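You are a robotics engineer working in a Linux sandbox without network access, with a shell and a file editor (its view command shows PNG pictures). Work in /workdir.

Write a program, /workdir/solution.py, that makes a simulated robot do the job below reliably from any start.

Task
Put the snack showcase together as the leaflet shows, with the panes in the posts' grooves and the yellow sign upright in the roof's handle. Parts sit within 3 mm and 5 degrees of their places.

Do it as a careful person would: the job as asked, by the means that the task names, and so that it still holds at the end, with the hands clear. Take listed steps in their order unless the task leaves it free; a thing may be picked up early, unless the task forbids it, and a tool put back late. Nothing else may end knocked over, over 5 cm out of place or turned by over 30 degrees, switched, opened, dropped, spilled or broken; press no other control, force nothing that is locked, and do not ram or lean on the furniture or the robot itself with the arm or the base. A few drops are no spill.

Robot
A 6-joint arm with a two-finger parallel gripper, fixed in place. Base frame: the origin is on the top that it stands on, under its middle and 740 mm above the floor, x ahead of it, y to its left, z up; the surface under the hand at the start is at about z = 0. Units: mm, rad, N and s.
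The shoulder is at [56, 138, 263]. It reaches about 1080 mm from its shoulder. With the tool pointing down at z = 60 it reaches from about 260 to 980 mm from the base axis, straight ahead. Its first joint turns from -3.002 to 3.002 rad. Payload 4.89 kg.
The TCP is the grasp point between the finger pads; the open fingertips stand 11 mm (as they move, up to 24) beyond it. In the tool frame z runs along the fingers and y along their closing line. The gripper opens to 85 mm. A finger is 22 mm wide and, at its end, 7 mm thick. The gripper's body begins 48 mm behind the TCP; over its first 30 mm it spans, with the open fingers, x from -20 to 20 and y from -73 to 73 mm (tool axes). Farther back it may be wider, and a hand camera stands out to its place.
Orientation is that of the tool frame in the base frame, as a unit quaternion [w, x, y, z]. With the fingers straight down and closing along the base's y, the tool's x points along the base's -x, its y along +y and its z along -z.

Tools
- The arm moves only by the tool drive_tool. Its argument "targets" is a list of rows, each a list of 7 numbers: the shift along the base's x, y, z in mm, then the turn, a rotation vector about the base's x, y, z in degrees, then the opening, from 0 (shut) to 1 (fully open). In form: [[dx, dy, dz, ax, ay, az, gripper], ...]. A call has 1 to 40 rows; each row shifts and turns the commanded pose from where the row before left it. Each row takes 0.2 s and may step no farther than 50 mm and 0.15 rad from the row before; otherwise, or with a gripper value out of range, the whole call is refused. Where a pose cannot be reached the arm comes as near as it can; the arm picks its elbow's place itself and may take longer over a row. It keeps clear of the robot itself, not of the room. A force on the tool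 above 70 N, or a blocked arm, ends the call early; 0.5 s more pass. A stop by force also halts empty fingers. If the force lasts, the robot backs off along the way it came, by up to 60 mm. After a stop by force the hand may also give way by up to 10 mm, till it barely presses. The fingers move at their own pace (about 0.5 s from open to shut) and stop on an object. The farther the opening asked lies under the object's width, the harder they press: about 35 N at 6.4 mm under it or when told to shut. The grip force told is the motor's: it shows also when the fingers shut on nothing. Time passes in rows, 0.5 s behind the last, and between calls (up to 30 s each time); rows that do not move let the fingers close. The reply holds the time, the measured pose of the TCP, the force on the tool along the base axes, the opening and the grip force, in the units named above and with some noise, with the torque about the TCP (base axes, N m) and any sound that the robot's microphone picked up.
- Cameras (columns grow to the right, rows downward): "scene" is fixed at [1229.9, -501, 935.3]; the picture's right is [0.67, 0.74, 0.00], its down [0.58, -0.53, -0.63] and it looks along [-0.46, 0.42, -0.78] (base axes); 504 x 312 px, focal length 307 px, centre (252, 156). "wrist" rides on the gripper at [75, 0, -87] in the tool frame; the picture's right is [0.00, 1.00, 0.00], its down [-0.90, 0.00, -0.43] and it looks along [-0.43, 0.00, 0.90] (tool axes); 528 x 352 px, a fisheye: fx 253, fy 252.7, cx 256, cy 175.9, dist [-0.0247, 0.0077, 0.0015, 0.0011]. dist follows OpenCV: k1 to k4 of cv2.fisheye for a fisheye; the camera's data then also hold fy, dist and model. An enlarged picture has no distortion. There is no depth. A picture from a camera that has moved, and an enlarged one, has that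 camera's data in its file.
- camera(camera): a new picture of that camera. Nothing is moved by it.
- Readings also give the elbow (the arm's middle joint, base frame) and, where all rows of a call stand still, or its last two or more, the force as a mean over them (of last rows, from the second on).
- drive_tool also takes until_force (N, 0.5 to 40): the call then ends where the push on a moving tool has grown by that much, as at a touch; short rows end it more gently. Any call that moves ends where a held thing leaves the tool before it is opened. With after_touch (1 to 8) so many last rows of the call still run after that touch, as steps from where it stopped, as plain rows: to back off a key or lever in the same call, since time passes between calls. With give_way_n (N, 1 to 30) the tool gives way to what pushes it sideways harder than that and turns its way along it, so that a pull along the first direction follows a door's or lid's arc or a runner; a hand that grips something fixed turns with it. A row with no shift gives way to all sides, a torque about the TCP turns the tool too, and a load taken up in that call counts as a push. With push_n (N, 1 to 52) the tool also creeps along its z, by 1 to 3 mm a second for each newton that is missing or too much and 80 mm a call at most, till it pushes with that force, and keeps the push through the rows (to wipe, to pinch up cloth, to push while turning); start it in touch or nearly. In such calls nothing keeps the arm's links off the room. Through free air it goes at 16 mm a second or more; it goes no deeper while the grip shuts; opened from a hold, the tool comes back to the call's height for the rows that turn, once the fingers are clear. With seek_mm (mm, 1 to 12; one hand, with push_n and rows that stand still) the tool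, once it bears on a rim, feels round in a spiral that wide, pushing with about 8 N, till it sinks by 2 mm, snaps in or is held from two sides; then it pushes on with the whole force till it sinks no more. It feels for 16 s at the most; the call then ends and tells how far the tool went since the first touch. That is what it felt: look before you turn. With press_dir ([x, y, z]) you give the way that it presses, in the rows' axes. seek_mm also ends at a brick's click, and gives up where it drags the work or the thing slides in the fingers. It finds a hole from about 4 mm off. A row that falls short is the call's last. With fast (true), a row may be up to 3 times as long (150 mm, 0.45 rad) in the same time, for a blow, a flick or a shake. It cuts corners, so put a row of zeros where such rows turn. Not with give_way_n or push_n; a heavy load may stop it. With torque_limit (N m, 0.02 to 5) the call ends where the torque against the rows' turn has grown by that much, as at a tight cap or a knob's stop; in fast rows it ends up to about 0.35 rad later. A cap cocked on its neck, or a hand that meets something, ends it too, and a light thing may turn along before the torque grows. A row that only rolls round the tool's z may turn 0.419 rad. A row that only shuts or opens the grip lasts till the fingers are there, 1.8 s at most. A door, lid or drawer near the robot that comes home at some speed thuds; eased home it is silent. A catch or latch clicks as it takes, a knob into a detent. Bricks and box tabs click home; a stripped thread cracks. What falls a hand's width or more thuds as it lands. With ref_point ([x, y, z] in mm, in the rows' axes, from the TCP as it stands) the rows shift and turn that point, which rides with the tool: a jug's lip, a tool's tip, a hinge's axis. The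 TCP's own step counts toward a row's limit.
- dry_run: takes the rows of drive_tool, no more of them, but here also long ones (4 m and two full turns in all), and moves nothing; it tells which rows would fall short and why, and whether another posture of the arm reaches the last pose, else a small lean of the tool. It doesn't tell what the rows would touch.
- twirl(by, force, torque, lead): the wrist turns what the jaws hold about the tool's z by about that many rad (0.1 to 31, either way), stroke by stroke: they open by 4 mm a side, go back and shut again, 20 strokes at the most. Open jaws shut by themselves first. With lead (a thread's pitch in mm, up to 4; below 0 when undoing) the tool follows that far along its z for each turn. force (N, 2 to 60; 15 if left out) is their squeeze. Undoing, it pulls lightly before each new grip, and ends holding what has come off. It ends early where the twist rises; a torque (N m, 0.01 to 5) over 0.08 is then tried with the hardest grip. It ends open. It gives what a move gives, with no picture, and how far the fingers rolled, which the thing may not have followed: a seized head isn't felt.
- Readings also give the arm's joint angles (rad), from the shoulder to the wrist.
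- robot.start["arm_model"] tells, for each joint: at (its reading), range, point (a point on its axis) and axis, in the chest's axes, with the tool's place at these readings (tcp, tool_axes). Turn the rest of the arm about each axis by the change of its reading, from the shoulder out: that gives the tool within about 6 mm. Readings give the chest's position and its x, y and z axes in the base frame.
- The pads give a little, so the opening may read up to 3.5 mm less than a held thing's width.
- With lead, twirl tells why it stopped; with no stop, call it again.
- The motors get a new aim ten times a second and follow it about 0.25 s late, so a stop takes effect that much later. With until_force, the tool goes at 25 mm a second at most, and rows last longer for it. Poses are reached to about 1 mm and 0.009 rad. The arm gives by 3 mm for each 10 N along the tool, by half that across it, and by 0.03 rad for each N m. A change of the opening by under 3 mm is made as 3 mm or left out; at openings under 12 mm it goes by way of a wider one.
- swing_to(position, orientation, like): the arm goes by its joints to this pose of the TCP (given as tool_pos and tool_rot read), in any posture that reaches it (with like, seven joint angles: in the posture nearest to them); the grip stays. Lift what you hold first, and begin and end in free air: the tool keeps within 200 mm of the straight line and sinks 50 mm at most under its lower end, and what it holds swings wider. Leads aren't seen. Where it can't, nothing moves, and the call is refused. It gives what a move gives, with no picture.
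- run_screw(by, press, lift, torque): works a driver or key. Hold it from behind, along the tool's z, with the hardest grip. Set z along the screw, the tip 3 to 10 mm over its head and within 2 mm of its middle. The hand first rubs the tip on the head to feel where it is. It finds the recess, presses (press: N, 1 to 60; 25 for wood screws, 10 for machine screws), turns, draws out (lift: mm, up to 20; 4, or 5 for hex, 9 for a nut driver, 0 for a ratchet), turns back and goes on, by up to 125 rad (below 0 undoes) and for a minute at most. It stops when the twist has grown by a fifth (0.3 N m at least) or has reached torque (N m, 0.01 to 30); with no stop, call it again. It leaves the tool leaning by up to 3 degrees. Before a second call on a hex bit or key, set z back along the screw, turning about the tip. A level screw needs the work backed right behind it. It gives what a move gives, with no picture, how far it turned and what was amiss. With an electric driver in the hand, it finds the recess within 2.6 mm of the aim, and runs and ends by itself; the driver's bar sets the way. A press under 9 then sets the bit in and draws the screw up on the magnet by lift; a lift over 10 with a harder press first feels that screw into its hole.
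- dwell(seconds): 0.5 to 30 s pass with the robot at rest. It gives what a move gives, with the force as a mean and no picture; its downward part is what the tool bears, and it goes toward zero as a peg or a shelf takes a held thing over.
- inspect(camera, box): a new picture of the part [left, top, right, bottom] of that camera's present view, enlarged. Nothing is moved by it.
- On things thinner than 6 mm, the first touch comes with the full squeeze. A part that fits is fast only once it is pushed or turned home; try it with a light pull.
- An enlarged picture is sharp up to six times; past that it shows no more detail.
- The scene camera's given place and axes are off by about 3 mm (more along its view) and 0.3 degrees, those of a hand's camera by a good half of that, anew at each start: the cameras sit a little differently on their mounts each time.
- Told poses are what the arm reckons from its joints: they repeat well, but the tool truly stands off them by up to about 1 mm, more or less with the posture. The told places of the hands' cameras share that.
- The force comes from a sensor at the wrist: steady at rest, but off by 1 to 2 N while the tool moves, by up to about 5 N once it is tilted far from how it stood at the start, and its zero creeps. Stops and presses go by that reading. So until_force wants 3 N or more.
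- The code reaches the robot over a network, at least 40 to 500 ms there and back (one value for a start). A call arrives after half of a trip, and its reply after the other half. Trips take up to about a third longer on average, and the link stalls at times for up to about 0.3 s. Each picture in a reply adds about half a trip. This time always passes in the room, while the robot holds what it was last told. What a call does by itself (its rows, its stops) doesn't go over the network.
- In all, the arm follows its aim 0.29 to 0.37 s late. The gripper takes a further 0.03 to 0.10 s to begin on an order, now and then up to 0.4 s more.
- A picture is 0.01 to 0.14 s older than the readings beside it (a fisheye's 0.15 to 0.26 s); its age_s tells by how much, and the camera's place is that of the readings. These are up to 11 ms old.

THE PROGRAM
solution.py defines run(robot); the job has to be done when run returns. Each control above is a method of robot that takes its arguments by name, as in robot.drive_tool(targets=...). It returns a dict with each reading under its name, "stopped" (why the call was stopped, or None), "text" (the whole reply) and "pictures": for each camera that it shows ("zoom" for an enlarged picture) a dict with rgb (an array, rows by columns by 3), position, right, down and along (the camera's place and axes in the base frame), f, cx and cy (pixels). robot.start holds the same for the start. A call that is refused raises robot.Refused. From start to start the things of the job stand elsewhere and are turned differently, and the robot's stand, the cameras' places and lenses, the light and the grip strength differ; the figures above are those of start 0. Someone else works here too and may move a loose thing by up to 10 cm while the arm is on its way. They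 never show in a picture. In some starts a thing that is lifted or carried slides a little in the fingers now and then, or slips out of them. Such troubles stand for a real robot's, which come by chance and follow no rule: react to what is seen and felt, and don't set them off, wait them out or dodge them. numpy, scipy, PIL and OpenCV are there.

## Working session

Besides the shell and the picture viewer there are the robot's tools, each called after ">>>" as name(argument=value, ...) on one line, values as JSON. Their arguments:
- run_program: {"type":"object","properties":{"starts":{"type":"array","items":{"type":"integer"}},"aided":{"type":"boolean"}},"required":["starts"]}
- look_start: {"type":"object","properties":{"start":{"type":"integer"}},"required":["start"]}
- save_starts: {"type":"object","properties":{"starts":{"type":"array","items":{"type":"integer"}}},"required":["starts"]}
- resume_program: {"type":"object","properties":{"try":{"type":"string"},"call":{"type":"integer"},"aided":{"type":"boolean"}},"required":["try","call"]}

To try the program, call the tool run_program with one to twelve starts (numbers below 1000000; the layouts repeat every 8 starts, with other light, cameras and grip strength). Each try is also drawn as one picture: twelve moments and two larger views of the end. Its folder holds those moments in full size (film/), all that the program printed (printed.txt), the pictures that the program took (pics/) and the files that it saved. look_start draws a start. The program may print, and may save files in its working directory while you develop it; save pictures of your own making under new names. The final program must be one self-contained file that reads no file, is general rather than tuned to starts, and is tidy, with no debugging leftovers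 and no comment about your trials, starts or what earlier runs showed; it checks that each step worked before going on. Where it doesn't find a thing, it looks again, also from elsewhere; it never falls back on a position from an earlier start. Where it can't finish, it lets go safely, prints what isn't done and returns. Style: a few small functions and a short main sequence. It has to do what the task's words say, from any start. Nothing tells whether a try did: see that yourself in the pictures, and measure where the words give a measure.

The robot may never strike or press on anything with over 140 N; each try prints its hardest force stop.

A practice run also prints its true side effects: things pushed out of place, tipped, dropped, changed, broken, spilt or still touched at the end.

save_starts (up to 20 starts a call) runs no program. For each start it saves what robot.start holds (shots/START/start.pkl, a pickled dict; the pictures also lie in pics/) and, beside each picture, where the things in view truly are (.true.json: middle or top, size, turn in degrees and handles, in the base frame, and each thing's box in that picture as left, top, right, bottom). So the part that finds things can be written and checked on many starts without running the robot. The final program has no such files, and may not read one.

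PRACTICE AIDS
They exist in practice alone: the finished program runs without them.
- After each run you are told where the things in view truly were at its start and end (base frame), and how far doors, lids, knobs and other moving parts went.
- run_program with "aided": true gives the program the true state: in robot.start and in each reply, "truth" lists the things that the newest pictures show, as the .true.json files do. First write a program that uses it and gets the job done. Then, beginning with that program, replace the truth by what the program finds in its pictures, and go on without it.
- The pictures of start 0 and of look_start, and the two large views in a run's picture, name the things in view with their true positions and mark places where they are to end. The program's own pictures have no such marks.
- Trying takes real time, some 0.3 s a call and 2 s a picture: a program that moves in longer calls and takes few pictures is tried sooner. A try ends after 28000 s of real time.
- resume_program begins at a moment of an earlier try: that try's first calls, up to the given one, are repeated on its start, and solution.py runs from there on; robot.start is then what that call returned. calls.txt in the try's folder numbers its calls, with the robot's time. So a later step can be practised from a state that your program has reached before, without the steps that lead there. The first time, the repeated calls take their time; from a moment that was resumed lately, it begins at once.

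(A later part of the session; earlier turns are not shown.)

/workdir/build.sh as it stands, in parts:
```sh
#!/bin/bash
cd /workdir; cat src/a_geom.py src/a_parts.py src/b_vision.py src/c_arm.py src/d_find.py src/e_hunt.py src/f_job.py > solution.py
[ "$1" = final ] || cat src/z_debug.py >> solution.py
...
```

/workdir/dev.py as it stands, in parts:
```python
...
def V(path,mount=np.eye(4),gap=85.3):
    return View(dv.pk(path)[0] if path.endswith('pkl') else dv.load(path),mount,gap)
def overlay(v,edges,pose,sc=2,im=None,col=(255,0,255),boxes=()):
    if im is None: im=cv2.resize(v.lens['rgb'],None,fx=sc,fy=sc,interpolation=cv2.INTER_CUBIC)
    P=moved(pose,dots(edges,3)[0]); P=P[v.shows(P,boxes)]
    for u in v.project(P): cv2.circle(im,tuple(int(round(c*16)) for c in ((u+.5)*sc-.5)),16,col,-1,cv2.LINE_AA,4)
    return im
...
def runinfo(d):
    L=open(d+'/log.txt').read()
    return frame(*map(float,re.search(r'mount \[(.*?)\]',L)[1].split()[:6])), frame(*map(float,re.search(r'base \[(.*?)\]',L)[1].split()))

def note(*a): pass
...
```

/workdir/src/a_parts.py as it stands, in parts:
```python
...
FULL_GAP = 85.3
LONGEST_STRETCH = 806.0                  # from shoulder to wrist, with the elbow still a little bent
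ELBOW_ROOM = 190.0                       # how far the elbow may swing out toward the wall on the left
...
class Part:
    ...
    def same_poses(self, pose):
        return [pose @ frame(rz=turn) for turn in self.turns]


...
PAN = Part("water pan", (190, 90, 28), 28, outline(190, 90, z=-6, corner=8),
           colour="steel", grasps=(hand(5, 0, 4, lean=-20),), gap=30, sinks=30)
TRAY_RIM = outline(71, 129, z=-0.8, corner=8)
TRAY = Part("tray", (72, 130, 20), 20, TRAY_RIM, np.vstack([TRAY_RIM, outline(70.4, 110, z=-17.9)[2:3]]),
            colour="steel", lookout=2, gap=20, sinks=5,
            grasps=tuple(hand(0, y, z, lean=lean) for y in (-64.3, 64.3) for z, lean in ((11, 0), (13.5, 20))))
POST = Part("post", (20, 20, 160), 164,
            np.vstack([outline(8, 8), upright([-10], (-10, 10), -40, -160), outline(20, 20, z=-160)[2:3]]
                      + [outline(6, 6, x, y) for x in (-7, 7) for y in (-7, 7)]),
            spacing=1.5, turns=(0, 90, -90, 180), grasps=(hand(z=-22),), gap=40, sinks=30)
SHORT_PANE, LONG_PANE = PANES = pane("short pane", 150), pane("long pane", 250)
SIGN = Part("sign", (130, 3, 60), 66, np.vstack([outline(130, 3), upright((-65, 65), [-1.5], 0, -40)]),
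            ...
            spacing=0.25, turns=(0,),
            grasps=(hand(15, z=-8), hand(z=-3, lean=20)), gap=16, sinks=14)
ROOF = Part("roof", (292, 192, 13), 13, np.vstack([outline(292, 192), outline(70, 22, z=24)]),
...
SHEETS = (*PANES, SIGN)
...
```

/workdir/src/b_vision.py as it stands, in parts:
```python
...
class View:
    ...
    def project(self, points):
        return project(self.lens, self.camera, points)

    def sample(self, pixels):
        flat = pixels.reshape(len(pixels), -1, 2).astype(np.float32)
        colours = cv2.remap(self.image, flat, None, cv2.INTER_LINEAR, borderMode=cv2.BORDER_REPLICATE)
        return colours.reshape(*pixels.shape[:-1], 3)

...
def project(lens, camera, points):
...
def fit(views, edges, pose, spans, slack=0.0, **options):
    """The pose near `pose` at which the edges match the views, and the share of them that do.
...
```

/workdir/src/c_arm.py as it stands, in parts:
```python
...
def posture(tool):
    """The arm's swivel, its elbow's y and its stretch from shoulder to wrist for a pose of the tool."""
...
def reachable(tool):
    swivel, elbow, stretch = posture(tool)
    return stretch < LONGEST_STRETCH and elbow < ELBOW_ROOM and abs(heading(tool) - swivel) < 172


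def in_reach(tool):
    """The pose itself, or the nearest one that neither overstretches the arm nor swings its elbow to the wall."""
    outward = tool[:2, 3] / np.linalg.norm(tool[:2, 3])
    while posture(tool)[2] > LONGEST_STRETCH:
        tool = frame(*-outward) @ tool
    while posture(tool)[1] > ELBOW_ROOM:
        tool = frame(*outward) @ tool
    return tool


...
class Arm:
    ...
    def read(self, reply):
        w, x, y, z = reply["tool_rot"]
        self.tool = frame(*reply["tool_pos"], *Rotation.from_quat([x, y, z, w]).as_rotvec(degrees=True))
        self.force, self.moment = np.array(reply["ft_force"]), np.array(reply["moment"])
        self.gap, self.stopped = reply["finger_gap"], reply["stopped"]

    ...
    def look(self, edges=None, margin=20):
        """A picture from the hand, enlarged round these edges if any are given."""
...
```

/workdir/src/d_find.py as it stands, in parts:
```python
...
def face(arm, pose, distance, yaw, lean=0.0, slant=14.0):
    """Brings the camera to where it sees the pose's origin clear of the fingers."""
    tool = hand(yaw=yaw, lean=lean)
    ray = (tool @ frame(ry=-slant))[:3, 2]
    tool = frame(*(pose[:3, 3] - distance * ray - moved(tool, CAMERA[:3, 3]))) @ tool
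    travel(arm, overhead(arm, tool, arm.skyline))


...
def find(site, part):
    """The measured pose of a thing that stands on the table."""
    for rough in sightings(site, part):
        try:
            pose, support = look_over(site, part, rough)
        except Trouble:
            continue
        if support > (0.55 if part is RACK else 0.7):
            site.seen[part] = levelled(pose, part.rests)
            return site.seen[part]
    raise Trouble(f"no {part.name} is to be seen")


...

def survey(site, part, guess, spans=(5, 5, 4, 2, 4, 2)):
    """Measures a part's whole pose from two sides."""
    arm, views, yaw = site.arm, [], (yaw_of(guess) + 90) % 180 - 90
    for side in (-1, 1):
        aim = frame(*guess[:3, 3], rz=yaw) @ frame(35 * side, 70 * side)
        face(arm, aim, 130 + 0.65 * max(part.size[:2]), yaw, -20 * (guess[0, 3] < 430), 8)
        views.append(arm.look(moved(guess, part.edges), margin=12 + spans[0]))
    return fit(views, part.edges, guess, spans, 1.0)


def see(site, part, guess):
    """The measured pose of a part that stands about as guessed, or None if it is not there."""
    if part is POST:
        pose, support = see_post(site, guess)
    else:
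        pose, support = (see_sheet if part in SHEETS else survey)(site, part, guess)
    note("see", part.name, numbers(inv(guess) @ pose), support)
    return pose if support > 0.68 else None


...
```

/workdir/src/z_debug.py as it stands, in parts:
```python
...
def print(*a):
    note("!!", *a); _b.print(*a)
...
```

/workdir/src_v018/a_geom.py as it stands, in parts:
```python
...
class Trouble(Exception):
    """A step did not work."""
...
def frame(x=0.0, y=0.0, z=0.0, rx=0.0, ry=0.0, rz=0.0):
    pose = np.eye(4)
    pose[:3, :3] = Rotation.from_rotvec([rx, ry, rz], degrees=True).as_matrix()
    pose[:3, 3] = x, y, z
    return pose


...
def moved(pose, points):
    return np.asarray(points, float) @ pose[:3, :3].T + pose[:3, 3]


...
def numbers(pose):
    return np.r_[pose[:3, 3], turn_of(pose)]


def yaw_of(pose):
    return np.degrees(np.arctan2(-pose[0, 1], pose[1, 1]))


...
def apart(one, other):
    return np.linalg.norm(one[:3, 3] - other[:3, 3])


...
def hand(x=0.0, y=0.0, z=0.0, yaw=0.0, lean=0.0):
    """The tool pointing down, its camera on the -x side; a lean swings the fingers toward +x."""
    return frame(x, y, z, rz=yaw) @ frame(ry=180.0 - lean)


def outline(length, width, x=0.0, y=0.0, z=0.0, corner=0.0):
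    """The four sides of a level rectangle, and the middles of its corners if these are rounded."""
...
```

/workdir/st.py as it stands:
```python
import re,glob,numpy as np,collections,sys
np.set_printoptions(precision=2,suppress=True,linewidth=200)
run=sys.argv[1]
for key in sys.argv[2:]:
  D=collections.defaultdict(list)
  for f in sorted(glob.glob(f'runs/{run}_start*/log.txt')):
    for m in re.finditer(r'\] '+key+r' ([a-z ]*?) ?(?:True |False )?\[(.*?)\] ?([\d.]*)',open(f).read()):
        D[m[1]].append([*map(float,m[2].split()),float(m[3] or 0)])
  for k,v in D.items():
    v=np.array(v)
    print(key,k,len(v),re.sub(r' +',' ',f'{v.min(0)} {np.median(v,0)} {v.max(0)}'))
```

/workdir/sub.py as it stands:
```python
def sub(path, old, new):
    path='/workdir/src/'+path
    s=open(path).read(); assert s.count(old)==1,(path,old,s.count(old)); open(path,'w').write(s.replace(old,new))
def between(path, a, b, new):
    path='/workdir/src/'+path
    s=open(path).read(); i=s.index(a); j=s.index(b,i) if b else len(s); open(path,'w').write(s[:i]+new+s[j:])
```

```bash
cd /workdir && python3 - <<'E'
from sub import *
sub('a_parts.py','grasps=(hand(15, z=-8), hand(z=-3, lean=20))','grasps=(hand(-10, z=-8), hand(z=-3, lean=20))')
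sub('a_parts.py','grasps=(hand(5, 0, 4, lean=-20),), gap=30','grasps=(hand(5, 0, 4, lean=-20), hand(5, 0, 4, lean=-30)), gap=30')
sub('a_parts.py','''LONGEST_STRETCH = 806.0                  # from shoulder to wrist, with the elbow still a little bent''','''FOLDED, STRETCHED = 160.0, 806.0         # the least and the greatest span from shoulder to wrist''')
sub('c_arm.py','return stretch < LONGEST_STRETCH and','return FOLDED < stretch < STRETCHED and')
sub('c_arm.py','while posture(tool)[2] > LONGEST_STRETCH:','while posture(tool)[2] > STRETCHED:')
sub('f_job.py','LONGEST_STRETCH','STRETCHED')
E
python3 tmp/off.py; python3 st.py 019 see hold lower | cut -c1-220
```

```text
0 water 21 g0 y1 >28 y-2 | tray 38 g0 y3 >37 y-2 LOW | PULL | post 23 g0 y-1 >37 y-2 | post 23 g0 y-1 >37 y-2 | short 9 g0 y-26 >5 y88 | sign 32 g0 y-26 >37 y-2
1 water 32 g0 y15 >29 y2 | tray 36 g0 y-5 >37 y2 LOW | PULL | post 23 g0 y1 >37 y2 | post 23 g0 y1 >37 y2 | short 14 g0 y-3 >5 y92 | sign 36 g0 y-3 >37 y2
2 water 29 g0 y1 >30 y9 LOW | tray 29 g1 y1 >31 y9 LOW | tray 29 g1 y1 >31 y9 LOW | post 22 g0 y-4 >39 y9 | post 22 g0 y-4 >39 y9 | short 12 g0 y-9 >3 y99 | sign 35 g0 y-9 >39 y9
3 water 30 g0 y6 >28 y-0 LOW | tray 36 g0 y-4 >37 y-0 LOW | PULL | post 23 g0 y1 >37 y-0 | post 23 g0 y1 >37 y-0 | short 8 g0 y-31 >5 y90 | sign 31 g0 y-31 >37 y-0
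4 water 28 g0 y-6 >26 y-9 LOW | tray 29 g1 y1 >27 y-9 LOW | PULL | post 22 g0 y-3 >35 y-9 | post 22 g0 y-3 >35 y-9 | short 10 g0 y-19 >7 y81 | sign 33 g0 y-19 >35 y-9
5 water 29 g0 y-0 >29 y4 | tray 37 g0 y1 >38 y4 LOW | PULL | post 21 g0 y-12 >38 y4 | post 21 g0 y-12 >38 y4 | short 17 g0 y14 >4 y94 | sign 40 g0 y14 >38 y4
6 water 18 g0 y19 >29 y4 | tray 28 g1 y-6 >30 y4 LOW | PULL | post 24 g0 y7 >38 y4 | post 24 g0 y7 >38 y4 | short 9 g0 y-25 >4 y94 | sign 9 g0 y-25 >38 y4
7 water 21 g1 y-21 >16 y-9 LOW | tray 38 g0 y6 >35 y-9 LOW | PULL | post 25 g0 y8 >35 y-9 | post 25 g0 y8 >35 y-9 | short 13 g0 y35 >7 y81 | sign 36 g0 y35 >35 y-9
see water pan 8 [-1.29 -2.06 1.41 0.01 -0.13 -0.16 0.93] [ 0.1 -0.11 2.31 0.28 -0.02 0. 1. ] [1.13 0.43 2.75 0.87 0.22 0.12 1. ]
see tray 22 [-0.94 -2.27 -1.25 -0.86 -3.94 -0.5 0.77] [ 0.23 -0.7 0.24 -0.08 -0.06 -0.1 0.93] [1.67 0.67 0.91 1.25 1.29 0.2 0.98]
see post 48 [-1.38 -0.93 0. 0. 0. -0.46 0.83] [-0.64 -0.23 0. 0. 0. -0.01 0.96] [-0.04 0.35 0. 0. 0. 0.26 1. ]
see short pane 24 [-0. -3.4 -0.07 -1.93 0. 0. 0.81] [ 0. 0.67 0. -0.31 0. 0. 0.98] [-0. 4.28 -0. 1.53 0. 0. 1. ]
see long pane 26 [ 0. -0.89 -0.11 -2.43 0. 0. 0.39] [ 0. 0.82 0. -0.37 0. 0. 0.99] [ 0. 5.39 -0. 0.4 0. 0. 1. ]
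see roof 6 [-0.71 -0.61 -0.47 -0.13 -0.18 -0.15 0.82] [-0.19 0.03 0.19 0.12 -0.07 0.03 0.86] [0.9 0.45 1.47 0.68 0.14 0.36 0.9 ]
see sign 12 [-0.73 -0.56 -0.12 -3.67 0. 0. 0.81] [-0.47 -0.11 0. 0.11 0. 0. 0.9 ] [ 0.9 3.84 -0. 0.54 0. 0. 0.92]
hold water pan 8 [-1.46 -0.1 -0.03 -0.18 -1.03 -0.02 0.81] [ 0.08 -0.04 0.17 0.09 -0.1 0.1 0.95] [0.85 0.13 0.41 0.21 0.63 0.21 1. ]
hold tray 63 [-11.25 -0.24 -4.91 -0.48 -11.57 -0.45 0.41] [-0.03 0.01 0.02 0.05 0. -0.04 0.89] [ 2.93 0.28 29.87 0.85 8.39 0.49 0.99]
hold post 24 [-1.51 -0.05 -0.56 -0.29 -0.4 -0.19 0.85] [-0.73 0.04 -0.36 0.04 -0.23 0. 0.94] [ 0.3 0.11 -0.23 0.21 -0.06 0.22 1. ]
hold roof 6 [-0.06 0.02 -0.12 -0.14 -0.04 -0.01 0.9 ] [ 0.45 0.07 0.15 -0.09 0.08 0.11 0.93] [1.33 0.12 0.37 0.16 0.18 0.27 0.99]
hold sign 18 [-10.94 -0.14 -31.04 -0.6 -17.11 -0.08 0.46] [-0.85 -0.06 -6.66 0.46 -3.12 0.1 0.61] [ 0.39 0.18 -0.05 1.48 -1.16 0.22 0.77]
lower water pan 8 [-0.5 -0.71 -1.37 -0.31 -0.5 -0.27 0. ] [ 0.22 -0.29 -0.29 -0.04 -0.06 -0.02 0. ] [0.42 0.69 2.38 0.05 0.46 0.12 0. ]
lower tray 30 [-0.28 -1.11 -0.57 -0.67 -0.34 -0.29 0. ] [ 0.24 -0.09 0.29 0.04 -0.05 0.07 0. ] [ 0.98 0.47 17.56 0.34 0.36 0.36 0. ]
lower post 24 [-0.14 -0.65 0.1 -0.29 -0.28 -0.5 0. ] [ 0.31 -0.15 0.43 -0.1 -0.06 0.01 0. ] [1.32 0.48 1.95 0.2 0.47 0.33 0. ]
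lower short pane 12 [-0.62 -0.67 -0.25 -0.3 -0.19 -0.12 0. ] [-0.09 0.19 0.11 -0.05 -0.01 0.1 0. ] [0.53 0.79 4.36 0.17 0.38 0.33 0. ]
lower long pane 12 [-0.04 -0.94 -0.51 -0.25 -0.3 -0.12 0. ] [ 0.57 -0.02 -0.04 -0.14 -0.1 0.01 0. ] [0.95 0.44 1.2 0.23 0.07 0.23 0. ]
lower roof 6 [-0.57 -0.67 -0.6 -0.09 -0.02 -0.13 0. ] [-0.34 -0.17 -0.04 0. 0.07 -0.03 0. ] [0.4 0.05 0.9 0.11 0.1 0.31 0. ]
lower sign 6 [-0.72 -0.44 -0.43 -0.26 -0.18 -0.22 0. ] [-0.29 -0.24 -0.09 -0.06 -0.09 0.12 0. ] [0.52 0.18 0.25 0.22 0.04 0.16 0. ]
```

```bash
cd /workdir && for s in 44 45 46 47 48 49 50 51; do echo "== $s"; grep -E "hold tray|grasp tray" runs/019_start$s/log.txt | cut -c1-130 | sed 's/  */ /g' | head -14; done
```

```text
== 44
[52:85] grasp tray [ 815.25 -262.34 20. 0. 0. -5.25] [ 0. -64.3 11. 0. 180. 0. ]
[66:103] grasp tray [ 816.35 -164.61 20. 0. 0. -5.46] [ 0. -64.3 11. 0. 180. 0. ]
[77:119] hold tray [-0.28 0.01 0.02 0.39 0. -0.17] 0.94
[93:142] grasp tray [ 914.33 -306.87 20. 0. 0. 0.55] [ 0. -64.3 13.5 0. 160. 0. ]
[104:159] hold tray [-0.45 -0.09 0.05 0.46 0.48 -0.37] 0.81
[131:221] grasp tray [ 942.99 -272.94 20. 0. 0. 38.49] [ 0. 64.3 11. 0. 180. 0. ]
[141:235] hold tray [-0.26 -0.19 0.04 -0.32 0.45 0.11] 0.98
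[151:244] hold tray [-1.93 -0. -0.05 0.44 -1.35 -0.03] 0.61
[151:244] hold tray [ 1.24 0.01 6.48 -0.27 -1.43 -0.16] 0.78
[151:244] hold tray [ 2.66 0.02 18.44 -0.48 7.95 -0.35] 0.77
[165:258] hold tray [ 0.64 -0.16 0.1 -0.28 2.62 -0.06] 0.65
[165:258] hold tray [-2.92 0.07 15.09 -0.32 -2.18 -0.21] 0.8
[165:258] hold tray [-2.58 0.09 14.04 0.58 -1.83 0.1 ] 0.78
[179:273] hold tray [ 1.58 -0.09 -0.07 0.37 -2.54 0.49] 0.45
== 45
[53:103] grasp tray [ 822.75 -219.6 20. 0. 0. -9.22] [ 0. -64.3 11. 0. 180. 0. ]
[63:118] hold tray [0.16 0.19 0.07 0.68 0.2 0.03] 0.96
[75:133] hold tray [ 0.15 0.04 -0.02 0.04 -0.57 -0.02] 0.91
[89:157] grasp tray [ 926.58 -220.38 20. 0. 0. 1.07] [ 0. -64.3 11. 0. 180. 0. ]
[101:177] hold tray [-0. 0.17 0.09 0.7 0.28 0.01] 0.97
[127:241] grasp tray [ 967.76 -212.36 20. 0. 0. -9.75] [ 0. -64.3 13.5 0. 160. 0. ]
[137:258] hold tray [ 1. -0.12 0.07 0.73 0.39 0.16] 0.97
== 46
[50:88] grasp tray [ 819.5 -287.97 20. 0. 0. 6.27] [ 0. -64.3 11. 0. 180. 0. ]
[60:102] hold tray [ 0.68 0.11 0.02 0.23 0.4 -0.04] 0.92
[73:122] grasp tray [ 926. -294.46 20. 0. 0. -5.87] [ 0. -64.3 13.5 0. 160. 0. ]
[83:139] hold tray [-0.66 -0.02 0.11 0.4 0.44 0.15] 0.78
[83:139] hold tray [-1.09 -0.09 1.19 -0.09 0.27 -0.04] 0.82
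[108:197] grasp tray [ 978.58 -233.81 20. 0. 0. -7.33] [ 0. -64.3 13.5 0. 160. 0. ]
[120:215] hold tray [ 0.03 -0.1 0.05 0.21 0.3 0.24] 0.91
== 47
[104:155] grasp tray [ 823.27 -172.79 20. 0. 0. -2.24] [ 0. -64.3 11. 0. 180. 0. ]
[114:169] hold tray [ 0.95 -0. 0. 0.07 0.24 -0.1 ] 0.93
[127:188] grasp tray [ 920.74 -220.82 20. 0. 0. 5.93] [ 0. -64.3 11. 0. 180. 0. ]
[137:204] hold tray [ 1.01 -0.03 -0.02 0.12 0.3 -0.21] 0.96
[166:269] grasp tray [ 965.47 -192.86 20. 0. 0. 21.89] [ 0. -64.3 13.5 0. 160. 0. ]
[177:286] hold tray [ 0.78 -0.19 -0.1 -0.05 0.15 -0.13] 0.91
== 48
[52:103] grasp tray [ 831.75 -200.89 20. 0. 0. 0.26] [ 0. -64.3 11. 0. 180. 0. ]
[62:120] hold tray [ 0.44 -0.18 -0.07 0.09 -0.27 -0.07] 0.94
[75:144] grasp tray [ 924.41 -161.52 20. 0. 0. 3.24] [ 0. -64.3 11. 0. 180. 0. ]
[85:162] hold tray [-0.78 -0.13 -0.06 0.02 -0.06 -0.04] 0.96
[110:227] grasp tray [1001.01 -139.38 20. 0. 0. -0.36] [ 0. -64.3 13.5 0. 160. 0. ]
[120:245] hold tray [-1.49 -0.14 -0.05 -0.04 -1.07 -0.19] 0.87
== 49
[50:87] grasp tray [ 812.44 -230.73 20. 0. 0. 6.4 ] [ 0. -64.3 11. 0. 180. 0. ]
[60:102] hold tray [-0.1 -0.11 -0.07 0.13 -0.48 -0. ] 0.94
[74:122] grasp tray [ 917.42 -242.38 20. 0. 0. -4.72] [ 0. -64.3 11. 0. 180. 0. ]
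[88:142] grasp tray [ 973.78 -209.96 20. 0. 0. -3.11] [ 0. -64.3 13.5 0. 160. 0. ]
[98:158] hold tray [-1.19 -0.05 -0.06 -0.11 -0.09 -0.32] 0.89
[126:223] grasp tray [ 929.19 -237.28 20. 0. 0. 19.98] [ 0. -64.3 13.5 0. 160. 0. ]
[136:240] hold tray [-0.17 -0.06 -0.12 -0.08 0.13 -0.26] 0.94
== 50
[51:90] grasp tray [ 826.63 -241.4 20. 0. 0. 0.41] [ 0. -64.3 11. 0. 180. 0. ]
[62:107] hold tray [-0.52 0.2 0.09 0.7 0.55 -0.28] 0.96
[80:135] grasp tray [ 931.07 -234.38 20. 0. 0. 0.79] [ 0. -64.3 13.5 0. 160. 0. ]
[91:154] hold tray [ 2.93 -0.07 0.09 0.85 -0.14 -0.33] 0.69
[91:154] hold tray [ 1.75 -0.05 3.76 0.84 -2.6 -0.42] 0.92
[118:222] grasp tray [ 852.07 -225.61 20. 0. 0. -31.67] [ 0. -64.3 11. 0. 180. 0. ]
[128:237] hold tray [ 0.48 0.19 0.07 0.68 0.49 -0.13] 0.89
[139:249] hold tray [ 2.17 0.15 -0.02 -0.21 -0.02 -0.28] 0.46
[139:249] hold tray [ 0.16 0.14 8. -0.07 -1.35 0.04] 0.68
[139:249] hold tray [ 1.72 0.12 19.71 -0.27 5.27 0.46] 0.63
[149:260] hold tray [ 0.69 0.19 0.03 0.12 -2.81 -0.17] 0.41
[149:260] hold tray [-3.27 0.08 13.75 -0.21 -5.19 -0.25] 0.55
[149:260] hold tray [-3.19 0.11 15.94 -0.46 -6.63 0.35] 0.62
[164:277] hold tray [ 2.27 0.17 -0.01 -0.14 -1.08 -0.39] 0.45
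== 51
[53:108] grasp tray [ 816.39 -169.01 20. 0. 0. 1.36] [ 0. -64.3 11. 0. 180. 0. ]
[63:126] hold tray [-0.23 0.13 -0.01 0.23 0.03 -0.17] 0.9
[78:154] grasp tray [ 916.2 -183.27 20. 0. 0. -4.29] [ 0. -64.3 11. 0. 180. 0. ]
[88:172] hold tray [-0.38 0.13 0.04 0.19 0.14 -0.14] 0.89
[113:239] grasp tray [ 996.7 -168.34 20. 0. 0. 2.56] [ 0. -64.3 13.5 0. 160. 0. ]
[123:258] hold tray [-0.23 -0.17 0.05 -0.06 0.77 -0.09] 0.78
[123:258] hold tray [-0.26 -0.23 -1.6 0.45 -0.88 -0.17] 0.79
[123:258] hold tray [-0.16 -0.24 -1.68 0.49 -0.86 -0.11] 0.79
```

```bash
cd /workdir && ls runs | tr '\n' ' '; echo; for d in runs/01[2-9]_start*; do grep -H -i "slipped" $d/log.txt $d/printed.txt 2>/dev/null | grep -v "reply" | cut -c1-140 | head -3; done; ls runs/019_start44 | head -30
```

```text
002_start1 003_start1 004_start1 005_start1 006_start0 006_start1 006_start2 006_start3 006_start4 006_start5 006_start6 006_start7 007_start1 008_start1 009_start1 010_start1 010_start4 011_start1 011_start4 012_start1 012_start4 013_start4 014_start1 015_start1 016_start16 016_start19 017_start20 017_start21 017_start22 017_start23 017_start24 017_start25 017_start26 017_start27 017_start28 017_start29 017_start30 017_start31 018_start32 018_start33 018_start34 018_start35 018_start36 018_start37 018_start38 018_start39 018_start40 018_start41 018_start43 019_start44 019_start45 019_start46 019_start47 019_start48 019_start49 019_start50 019_start51 
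runs/017_start21/log.txt:[274:463] !! short pane: it slipped out of the fingers
runs/017_start21/printed.txt:short pane: it slipped out of the fingers
runs/017_start23/log.txt:[57:112] !! tray: it slipped out of the fingers
runs/017_start23/printed.txt:tray: it slipped out of the fingers
runs/017_start26/log.txt:[58:121] !! tray: it slipped out of the fingers
runs/017_start26/printed.txt:tray: it slipped out of the fingers
runs/017_start28/log.txt:[31:56] !! water pan: it slipped out of the fingers
runs/017_start28/printed.txt:water pan: it slipped out of the fingers
runs/017_start28/printed.txt:    raise Trouble("it slipped out of the fingers")
runs/017_start29/log.txt:[64:120] !! tray: it slipped out of the fingers
runs/017_start29/printed.txt:tray: it slipped out of the fingers
runs/017_start30/log.txt:[80:137] !! tray: it slipped out of the fingers
runs/017_start30/printed.txt:tray: it slipped out of the fingers
runs/017_start31/log.txt:[30:56] !! water pan: it slipped out of the fingers
runs/017_start31/printed.txt:water pan: it slipped out of the fingers
runs/018_start34/log.txt:[56:104] !! tray: it slipped out of the fingers
runs/018_start34/printed.txt:tray: it slipped out of the fingers
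runs/018_start37/log.txt:[115:196] !! tray: it slipped out of the fingers
runs/018_start37/printed.txt:tray: it slipped out of the fingers
runs/018_start43/log.txt:[156:260] !! post: it slipped out of the fingers
runs/018_start43/printed.txt:post: it slipped out of the fingers
calls.txt
film
film.png
fit001.jpg
fit002.jpg
fit003.jpg
fit004.jpg
fit005.jpg
fit006.jpg
fit007.jpg
fit008.jpg
fit009.jpg
fit010.jpg
fit011.jpg
fit012.jpg
fit013.jpg
fit014.jpg
fit015.jpg
fit016.jpg
fit017.jpg
fit018.jpg
fit019.jpg
fit020.jpg
fit021.jpg
fit022.jpg
fit023.jpg
fit024.jpg
fit025.jpg
fit026.jpg
fit027.jpg
```

```bash
cd /workdir && for r in 017_start21:274 017_start23:57 017_start26:58 017_start28:31 017_start29:64 017_start30:80 017_start31:30 018_start34:56 018_start37:115 018_start43:156; do d=${r%%:*}; c=${r##*:}; echo "== $d"; grep -E "grasp|grab" runs/$d/log.txt | awk -F'[:\\[]' -v c=$c '$2<=c' | tail -2 | cut -c1-110 | sed 's/  */ /g'; grep -E "^\[$c:" runs/$d/log.txt | grep -E " at |reply" | cut -c1-330| sed 's/  */ /g'; ls runs/$d | grep -v -E "^fit|film|calls|log.txt|printed|pics" | tr '\n' ' '; echo; done
```

```text
== 017_start21
[242:414] grab post 20.0 [-0.2 -0.3 0.6]
[272:460] grab short pane 4.1 [-1. -0.4 0.1]
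[274:463] reply: t: 463.4 | tool_pos: [937.4, -19.4, 273.8] | tool_rot: [0.174, -0.117, 0.978, 0.02] | ft_force: [-0.6, -0.6, -1.4] | moment: [0.07, -0.13, 0.03] | finger_gap: 0.0 | gripper_force: 17.5 | joint angles: [-0.216, 0.812, 0.0, 0.979, 2.11, 1.421, -0.431] | elbow: [363.1, -60.2, 555.2] | joints allow a turn about t
[274:463] at [937.4 -19.4 273.8] gap 0.0 F [-0.6 -0.6 -1.4] stopped in row 5: the held thing left the tool; the commanded pose is now the measured one
solution.py 
== 017_start23
[27:55] grab water pan 1.3 [1.3 0.2 1. ]
[55:109] grab tray 2.8 [0.4 0.7 0.8]
[57:112] reply: t: 111.7 | tool_pos: [819.2, -237.9, 166.9] | tool_rot: [0.001, 0.021, 1.0, 0.003] | ft_force: [-0.3, 0.5, 0.5] | moment: [-0.06, -0.04, -0.02] | finger_gap: 0.0 | gripper_force: 18.4 | joint angles: [-0.475, 0.841, 0.0, 1.087, 1.929, 1.566, -0.433] | elbow: [345.1, -139.1, 546.1] | joints allow a turn about t
[57:112] at [ 819.2 -237.9 166.9] gap 0.0 F [-0.3 0.5 0.5] stopped in row 4: the held thing left the tool; the commanded pose is now the measured one
solution.py 
== 017_start26
[32:69] grab water pan 2.8 [ 0.3 0.1 -0.5]
[56:118] grab tray 2.8 [0. 0.2 0. ]
[58:121] reply: t: 121.4 | tool_pos: [826.0, -304.5, 182.5] | tool_rot: [0.004, 0.001, 1.0, 0.003] | ft_force: [0.0, 0.3, -0.4] | moment: [-0.04, 0.03, -0.01] | finger_gap: 0.0 | gripper_force: 25.3 | joint angles: [-0.545, 0.904, 0.0, 0.93, 1.836, 1.564, -0.543] | elbow: [349.0, -167.0, 526.0] | joints allow a turn about the
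[58:121] at [ 826. -304.5 182.5] gap 0.0 F [ 0. 0.3 -0.4] stopped in row 5: the held thing left the tool; the commanded pose is now the measured one
solution.py 
== 017_start28
[29:54] grab water pan 2.8 [-0.1 -1.6 0.5]
[31:56] reply: t: 56.4 | tool_pos: [303.8, -34.8, 175.0] | tool_rot: [-0.171, 0.059, 0.983, 0.008] | ft_force: [0.8, -0.9, -0.8] | moment: [0.14, 0.15, -0.06] | finger_gap: 0.0 | gripper_force: 18.9 | joint angles: [-0.553, -0.25, 0.0, 2.484, 1.922, 1.717, -0.412] | elbow: [-25.8, 61.0, 675.1] | joints allow a turn about the 
[31:56] at [303.8 -34.8 175. ] gap 0.0 F [ 0.8 -0.9 -0.8] stopped in row 5: the held thing left the tool; the commanded pose is now the measured one
solution.py 
== 017_start29
[27:55] grab water pan 2.7 [ 0.8 -0.5 0.6]
[53:101] grab tray 2.7 [ 0.3 -0.4 0.7]
[64:120] reply: t: 120.1 | tool_pos: [609.7, -215.1, 90.1] | tool_rot: [0.007, -0.037, 0.999, 0.009] | ft_force: [0.2, -0.7, 0.7] | moment: [0.08, -0.01, -0.01] | finger_gap: 0.0 | gripper_force: 33.3 | joint angles: [-0.611, 0.536, 0.0, 1.892, 2.428, 1.55, -0.684] | elbow: [242.0, -118.9, 628.0] | joints allow a turn about t
[64:120] at [ 609.7 -215.1 90.1] gap 0.0 F [ 0.2 -0.7 0.7] stopped in row 9: the held thing left the tool; the commanded pose is now the measured one
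solution.py 
== 017_start30
[53:93] grab tray 2.9 [-0.2 -0.6 0.1]
[79:136] grab tray 2.9 [ 0.3 -1. 0.3]
[80:137] reply: t: 137.0 | tool_pos: [919.4, -358.3, 63.2] | tool_rot: [0.172, 0.052, 0.984, -0.008] | ft_force: [0.0, -1.6, -0.2] | moment: [0.24, -0.01, 0.03] | finger_gap: 0.0 | gripper_force: 30.7 | joint angles: [-0.581, 1.175, 0.0, 0.833, 2.316, 1.414, -0.45] | elbow: [392.1, -208.9, 427.1] | joints allow a turn about t
[80:137] at [ 919.4 -358.3 63.2] gap 0.0 F [ 0. -1.6 -0.2] stopped in row 3: the held thing left the tool; the commanded pose is now the measured one
solution.py 
== 017_start31
[28:50] grab water pan 2.7 [ 0.6 -0.4 0.7]
[30:56] reply: t: 56.4 | tool_pos: [371.3, -64.1, 247.5] | tool_rot: [-0.178, 0.024, 0.984, 0.002] | ft_force: [0.1, -0.3, 0.3] | moment: [0.03, 0.01, 0.0] | finger_gap: 0.0 | gripper_force: 25.2 | joint angles: [-0.508, -0.155, 0.0, 2.196, 1.719, 1.731, -0.433] | elbow: [6.0, 38.1, 682.9] | joints allow a turn about the tool
[30:56] at [371.3 -64.1 247.5] gap 0.0 F [ 0.1 -0.3 0.3] stopped in row 8: the held thing left the tool; the commanded pose is now the measured one
solution.py 
== 018_start34
[28:54] grab water pan 3.0 [-0.4 -0.4 0.1]
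[54:101] grab tray 3.0 [ 0.2 -0.3 0.2]
[56:104] reply: t: 103.7 | tool_pos: [827.2, -306.8, 159.8] | tool_rot: [-0.002, -0.003, 1.0, -0.001] | ft_force: [0.4, 0.8, -0.8] | moment: [-0.11, 0.05, -0.01] | finger_gap: 0.0 | gripper_force: 21.1 | joint angles: [-0.543, 0.932, 0.0, 0.935, 1.864, 1.574, -0.548] | elbow: [355.9, -170.0, 516.9] | joints allow a turn about
[56:104] at [ 827.2 -306.8 159.8] gap 0.0 F [ 0.4 0.8 -0.8] stopped in row 4: the held thing left the tool; th
solution.py 
== 018_start37
[76:120] grab tray 2.9 [ 0.8 -0.1 1. ]
[113:192] grab tray 2.9 [ 0.2 -0.5 2. ]
[115:196] reply: t: 196.5 | tool_pos: [706.5, -211.5, 230.4] | tool_rot: [0.179, -0.033, 0.983, 0.009] | ft_force: [0.8, -0.8, 1.5] | moment: [0.12, 0.2, 0.03] | finger_gap: 0.0 | gripper_force: 25.8 | joint angles: [-0.595, 0.41, 0.0, 1.766, 2.463, 1.349, -0.63] | elbow: [205.1, -89.0, 653.0] | joints allow a turn about the 
[115:196] at [ 706.5 -211.5 230.4] gap 0.0 F [ 0.8 -0.8 1.5] stopped in row 16: the held thing left the tool; t
solution.py 
== 018_start43
[120:208] grab tray 3.0 [ 0.9 -1.1 0. ]
[151:252] grab post 20.0 [ 0.3 -0.3 0.5]
[156:260] reply: t: 259.6 | tool_pos: [743.7, 12.3, 209.0] | tool_rot: [-0.003, 0.004, 1.0, 0.001] | ft_force: [0.4, -0.1, 0.3] | moment: [0.03, 0.06, 0.01] | finger_gap: 0.0 | gripper_force: 26.2 | joint angles: [-0.18, 0.546, 0.0, 1.485, 2.026, 1.571, -0.171] | elbow: [279.1, -33.0, 626.0] | joints allow a turn about the to
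[156:260] at [743.7 12.3 209. ] gap 0.0 F [ 0.4 -0.1 0.3] stopped in row 4: the held thing left the tool; th
solution.py 
```

```bash
cd /workdir && ls runs/017_start21/pics | tail -12; ls runs/017_start21/film; tail -12 runs/017_start21/calls.txt; python3 -c "import cv2; print(cv2.__version__)"; nproc; cat mont.py
```

```text
318_scene.json
318_scene.png
320_wrist.json
320_wrist.png
322_wrist.json
322_wrist.png
324_wrist.json
324_wrist.png
326_wrist.json
326_wrist.png
328_wrist.json
328_wrist.png
00_0s.png
01_29s.png
02_54s.png
03_82s.png
04_106s.png
05_134s.png
06_173s.png
07_222s.png
08_280s.png
09_352s.png
10_434s.png
11_480s.png
277 465.6 s dwell
278 465.8 s camera
279 467.6 s drive_tool
280 467.8 s camera
281 469.9 s drive_tool
282 470.0 s camera
283 474.1 s drive_tool
284 474.2 s camera
285 477.0 s drive_tool
286 477.1 s camera
287 479.6 s drive_tool
288 479.8 s camera
4.12.0
2
import sys, cv2, numpy as np
# mont.py out cols scale files...
out,cols,sc=sys.argv[1],int(sys.argv[2]),float(sys.argv[3])
ims=[cv2.imread(f) for f in sys.argv[4:]]
ims=[cv2.resize(i,None,fx=sc,fy=sc,interpolation=cv2.INTER_CUBIC if sc>=1 else cv2.INTER_AREA) for i in ims]
h=max(i.shape[0] for i in ims); w=max(i.shape[1] for i in ims)
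rows=-(-len(ims)//cols)
M=np.zeros((rows*h,cols*w,3),np.uint8)
for k,i in enumerate(ims):
    y,x=k//cols*h,k%cols*w
    M[y:y+i.shape[0],x:x+i.shape[1]]=i
    cv2.putText(M,sys.argv[4+k].split('/')[-1][:-4],(x+3,y+14),0,0.45,(0,255,255),1)
cv2.imwrite(out,M)
```

```bash
cd /workdir && python3 mont.py tmp/m.png 3 0.9 runs/017_start21/pics/{320,322,324,326,328}_wrist.png runs/017_start21/pics/318_scene.png; for d in 017_start23 017_start26 017_start29 017_start30 017_start31 018_start34 018_start37 018_start43; do echo $d $(ls runs/$d/pics | grep png | tail -7); done
```

```text
017_start23 074_scene.png 076_scene.png 078_wrist.png 080_wrist.png 083_wrist.png 085_wrist.png 087_wrist.png
017_start26 079_scene.png 081_scene.png 083_wrist.png 085_wrist.png 088_wrist.png 090_wrist.png 092_wrist.png
017_start29 082_scene.png 084_scene.png 086_wrist.png 088_wrist.png 091_wrist.png 093_wrist.png 095_wrist.png
017_start30 100_scene.png 102_scene.png 104_wrist.png 106_wrist.png 109_wrist.png 111_wrist.png 113_wrist.png
017_start31 039_scene.png 041_scene.png 043_wrist.png 045_wrist.png 048_wrist.png 050_wrist.png 053_wrist.png
018_start34 397_zoom.png 403_wrist.png 404_scene.png 407_wrist.png 408_zoom.png 415_wrist.png 416_scene.png
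018_start37 227_zoom.png 230_wrist.png 231_scene.png 236_zoom.png 239_zoom.png 242_wrist.png 243_scene.png
018_start43 227_scene.png 230_wrist.png 231_scene.png 234_wrist.png 235_scene.png 238_wrist.png 239_scene.png
```

View /workdir/tmp/m.png

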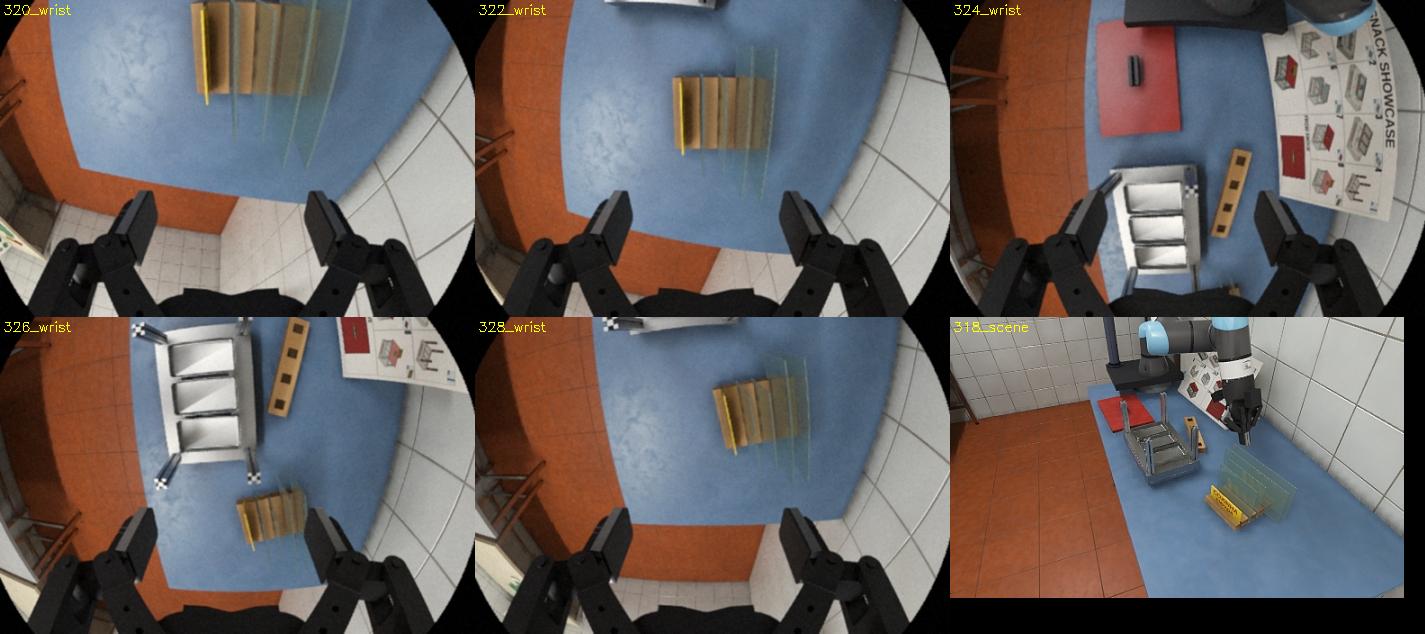

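```bash
cd /workdir
cat > src/e_hunt.py <<'E'
# ---------------------------------------------------------------- hunting for a part that has fallen

HUNTING_GROUNDS = [frame(x, y) for y in (-230, 20) for x in (340, 600, 860)]


def edge_distances(view):
    """For each of eight directions, how far each pixel lies from an edge that runs that way."""
    smooth = cv2.GaussianBlur(view.image, (0, 0), 0.8)
    dx, dy = (cv2.Sobel(smooth, cv2.CV_32F, *order) for order in ((1, 0), (0, 1)))
    edges = cv2.Canny(dx.astype(np.int16), dy.astype(np.int16), 18, 40, L2gradient=True) > 0
    slope = np.take_along_axis(np.arctan2(dy, dx), np.hypot(dx, dy).argmax(-1)[..., None], -1)[..., 0]
    maps = [cv2.distanceTransform(np.uint8(~edges | (np.abs(np.cos(slope - k * np.pi / 8)) > 0.3)), cv2.DIST_L2, 3)
            for k in range(8)]
    return np.pad(maps, ((0, 0), (1, 1), (1, 1)), constant_values=99)


def misfits(sights, rim, guesses, most):
    """How far the rim's points lie from edges, for each guess of place, yaw and two tilts."""
    turns = Rotation.from_euler("ZYX", guesses[:, 3:], degrees=True).as_matrix()
    points, total = (rim.reshape(-1, 3) @ turns.transpose(0, 2, 1) + guesses[:, None, :3]).reshape(-1, *rim.shape), 0
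    for view, distances in sights:
        pixels = view.project(points)
        run = pixels[:, :, -1:] - pixels[:, :, :1]
        direction = np.round(np.arctan2(run[..., 1], run[..., 0]) / (np.pi / 8)).astype(int) % 8
        column, row = np.moveaxis((pixels + 1.5).clip(0, np.array(distances.shape[:0:-1]) - 1).astype(int), -1, 0)
        total = total + distances[direction, row, column].clip(0, most).mean((1, 2))
    return total


def likely_poses(views, part, centre):
    """Poses near the centre, level or tilted, at which the part's rim shows in all views; the best first."""
    dice, sights = np.random.default_rng(0), [(view, edge_distances(view)) for view in views]
    rim = np.linspace(*part.edges[:4].transpose(1, 0, 2), 11, axis=1)[:, 1::2]
    guesses = dice.uniform((-190, -170, 0, -90, -30, -30), (190, 170, 85, 90, 30, 30), (200000, 6))
    guesses[::2, 4:] = 0
    guesses[::4, 2] = 0
    guesses[:, :3] += *centre[:2, 3], part.rests
    guesses = guesses[np.argsort(misfits(sights, rim, guesses, 14))[:500]]
    for spread in np.geomspace(8, 0.5, 14):
        nudges = dice.normal(0, spread, (30, *guesses.shape)) * (dice.random((30, *guesses.shape)) < 0.5)
        tries = np.vstack([guesses[None], guesses + nudges])
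        costs = misfits(sights, rim, tries.reshape(-1, 6), 2 + spread).reshape(len(tries), -1)
        guesses, costs = tries[costs.argmin(0), np.arange(len(guesses))], costs.min(0)
    found = []
    for *place, yaw, pitch, roll in guesses[np.argsort(costs)]:
        pose = frame(*place, rz=yaw) @ frame(ry=pitch) @ frame(rx=roll)
        if place[2] > part.rests - 5 and all(apart(pose, other) > 12 for other in found):
            found.append(pose)
    return found[:8]


def top_of_post(view, lying):
    """A lying post's own frame; its foot is the darker end."""
    def brightness(pose):
        return view.sample(view.project(moved(pose, [(x, y, 0) for x in range(55, 76, 4) for y in (-7, 7)]))).mean()

    return max(LYING_POST.same_poses(lying), key=brightness) @ frame(80, 0, -10, ry=90)


def hunt(site, part, *centres):
    """The pose of a part that lies astray, looked for round these centres first and then all over the table."""
    shape = LYING_POST if part is POST else part
    known = [site.base @ place for built, place in site.built if built is part]
    for centre in [*centres, *HUNTING_GROUNDS] if part not in SHEETS else []:
        views = two_views(site.arm, frame(*centre[:2, 3], 30), 430, outline(440, 400))
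        for rough in likely_poses(views, shape, centre):
            if all(apart(rough, other) > 15 for other in known) and backed(views, shape, rough):
                pose, support = survey(site, shape, rough)
                note("hunt", part.name, numbers(pose), support)
                if support > 0.7:
                    return top_of_post(site.arm.look(moved(pose, shape.edges)), pose) if part is POST else pose
    raise Trouble(f"no {part.name} is to be seen")


def backed(views, part, pose):
    try:
        return fit(views, part.edges, pose, (2, 2, 2, 2, 2, 1), 1.0)[1] > 0.65
    except Trouble:
        return False


E
python3 - <<'E'
from sub import *
between('d_find.py','def survey(','def see(site','''def two_views(arm, pose, distance, edges):
    """Pictures of the edges from two sides."""
    views, yaw = [], (yaw_of(pose) + 90) % 180 - 90
    for side in (-1, 1):
        aim = frame(*pose[:3, 3], rz=yaw) @ frame(35 * side, 70 * side)
        face(arm, aim, distance, yaw, -20 * (pose[0, 3] < 430), 8)
        views.append(arm.look(moved(pose, edges)))
    return views


def survey(site, part, guess):
    """Measures a part's whole pose."""
    views = two_views(site.arm, guess, 130 + 0.65 * max(part.size[:2]), part.edges)
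    return fit(views, part.edges, guess, (5, 5, 4, 2, 4, 2), 1.0)


''')
sub('a_parts.py','''SHORT_PANE, LONG_PANE = PANES''','''LYING_POST = Part("post", (160, 20, 20), 20, np.vstack([outline(160, 20), outline(130, 8)[:2]]), spacing=2.0)
SHORT_PANE, LONG_PANE = PANES''')
E
cat > tmp/h1.py <<'E'
exec(open('dev.py').read())
out=[]
for d,part,ids,c in (('017_start23',TRAY,(78,80),(819,-238)),('017_start26',TRAY,(83,85),(826,-304)),('017_start29',TRAY,(86,88),(610,-215)),('017_start30',TRAY,(104,106),(919,-358)),('017_start31',PAN,(43,45),(371,-64))):
    mount,base=runinfo('runs/'+d)
    views=[V(f'runs/{d}/pics/{i:03d}_wrist.png',mount) for i in ids]
    print(d,[v.camera[:3,3] for v in views])
    t=time.time(); L=likely_poses(views,part,frame(*c)); print('t',time.time()-t)
    ims=[cv2.resize(v.lens['rgb'],None,fx=1.3,fy=1.3) for v in views]
    for k,p in enumerate(L):
        try: q,s=fit(views,part.edges,p,(2,2,2,2,2,1),1.0)
        except Trouble: continue
        print('  ',numbers(p),round(s,2))
        if s>0.65:
            for v,im in zip(views,ims): overlay(v,part.edges,q,1.3,im)
    out.append(ims[1][:,100:-100])
cv2.imwrite('tmp/m.png',np.vstack([np.hstack(out[:3]),np.hstack(out[3:]+[0*out[0]])])[:,:,::-1])
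E
python3 tmp/h1.py
```

```text
017_start23 [array([ 743.12, -237.76,  255.72]), array([ 742.63, -236.24,  439.35])]
t 9.303147315979004
   [ 917.89 -221.72   19.48    1.55    1.01    5.76] 0.97
   [ 822.49 -187.11   22.5    -3.41   -3.2     6.2 ] 0.89
   [ 897.7  -221.13   30.73    3.04  -22.58    6.3 ] 0.84
   [ 912.22 -219.01   29.94   -5.37   -0.31    1.57] 0.97
   [ 902.19 -214.63   18.51   -9.47  -10.3     2.41] 0.64
   [ 818.88 -188.25   34.72  -15.99    7.06    1.18] 0.81
   [ 895.62 -231.31   38.83   24.21  -19.14   13.57] 0.79
   [ 817.33 -183.45   46.85  -22.95   -9.35    2.7 ] 0.71
017_start26 [array([ 751.47, -305.16,  268.93]), array([ 751.87, -304.26,  436.83])]
t 10.63498830795288
   [ 820.6  -274.53   20.      1.33    3.06    5.32] 0.87
   [ 927.62 -232.38   16.54    0.67   13.15    0.77] 0.96
   [ 818.44 -273.3    33.15  -12.39    6.01    1.84] 0.8
   [ 925.71 -234.77   28.25   -3.61    2.5    -1.83] 0.96
   [ 909.34 -234.56   33.22   -7.11  -25.7    -1.37] 0.87
   [ 810.56 -285.89   40.35   29.93   -1.78    5.33] 0.7
   [1034.58 -229.1    45.07   -6.52    8.15  -16.86] 0.86
017_start29 [array([ 534.11, -223.25,  179.04]), array([ 535.66, -220.98,  440.26])]
t 11.639977931976318
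   [ 601.53 -136.06   77.7     5.22    2.69    4.73] 0.89
   [ 602.69 -123.97   55.5    -0.08    0.96    2.91] 0.92
   [ 610.48 -116.72   48.63    5.14    4.22    5.44] 0.91
   [ 604.68 -126.22   69.81   -7.     -3.57    0.81] 0.76
   [ 548.98 -144.96   17.    -27.75    1.81    5.55] 0.72
   [ 573.22 -166.63   57.42    0.29   -1.14  -85.56] 0.71
   [ 609.32 -134.33   57.34    9.16    2.97    4.7 ] 0.76
   [ 633.12 -162.79   66.37    4.24    7.56   92.37] 0.65
017_start30 [array([ 818.08, -348.  ,  120.9 ]), array([ 763.58, -319.07,  439.13])]
t 11.37394380569458
   [ 925.11 -294.58   21.5     0.25    1.17   -5.74] 0.96
   [1052.09 -252.52   20.6    -0.44    0.76   -9.97] 0.92
   [1038.31 -254.43   26.46   -2.85    2.38  -15.16] 0.89
   [ 919.2  -295.07   33.85   -9.54   -3.93  -11.43] 0.78
   [ 912.24 -293.33   23.47   -2.13  -10.03   -5.28] 0.77
   [ 923.18 -320.99   20.46    7.01    0.42   -2.24] 0.67
017_start31 [array([332.04, -62.96, 358.08]), array([295.57, -61.8 , 440.04])]
t 11.450928449630737
   [308.26 -39.55  24.26   0.49  -3.87  -2.02] 1.0
   [320.04 -39.1   34.5   -1.09  17.6   -2.84] 0.89
   [303.15 -39.3   39.6   -0.09 -15.81  -1.9 ] 0.88
   [318.43 -48.89  23.65  25.8   16.95  -2.33] 0.85
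   [296.43 -39.1   58.93   7.32 -26.2   -4.86] 0.71
   [325.09 -38.09  53.02  -0.71  26.24  -3.13] 0.8
   [ 364.92 -207.97   24.53    2.48    0.69   91.11] 0.69
   [295.89 -50.42  64.67  21.8  -29.71  -3.04] 0.67
```

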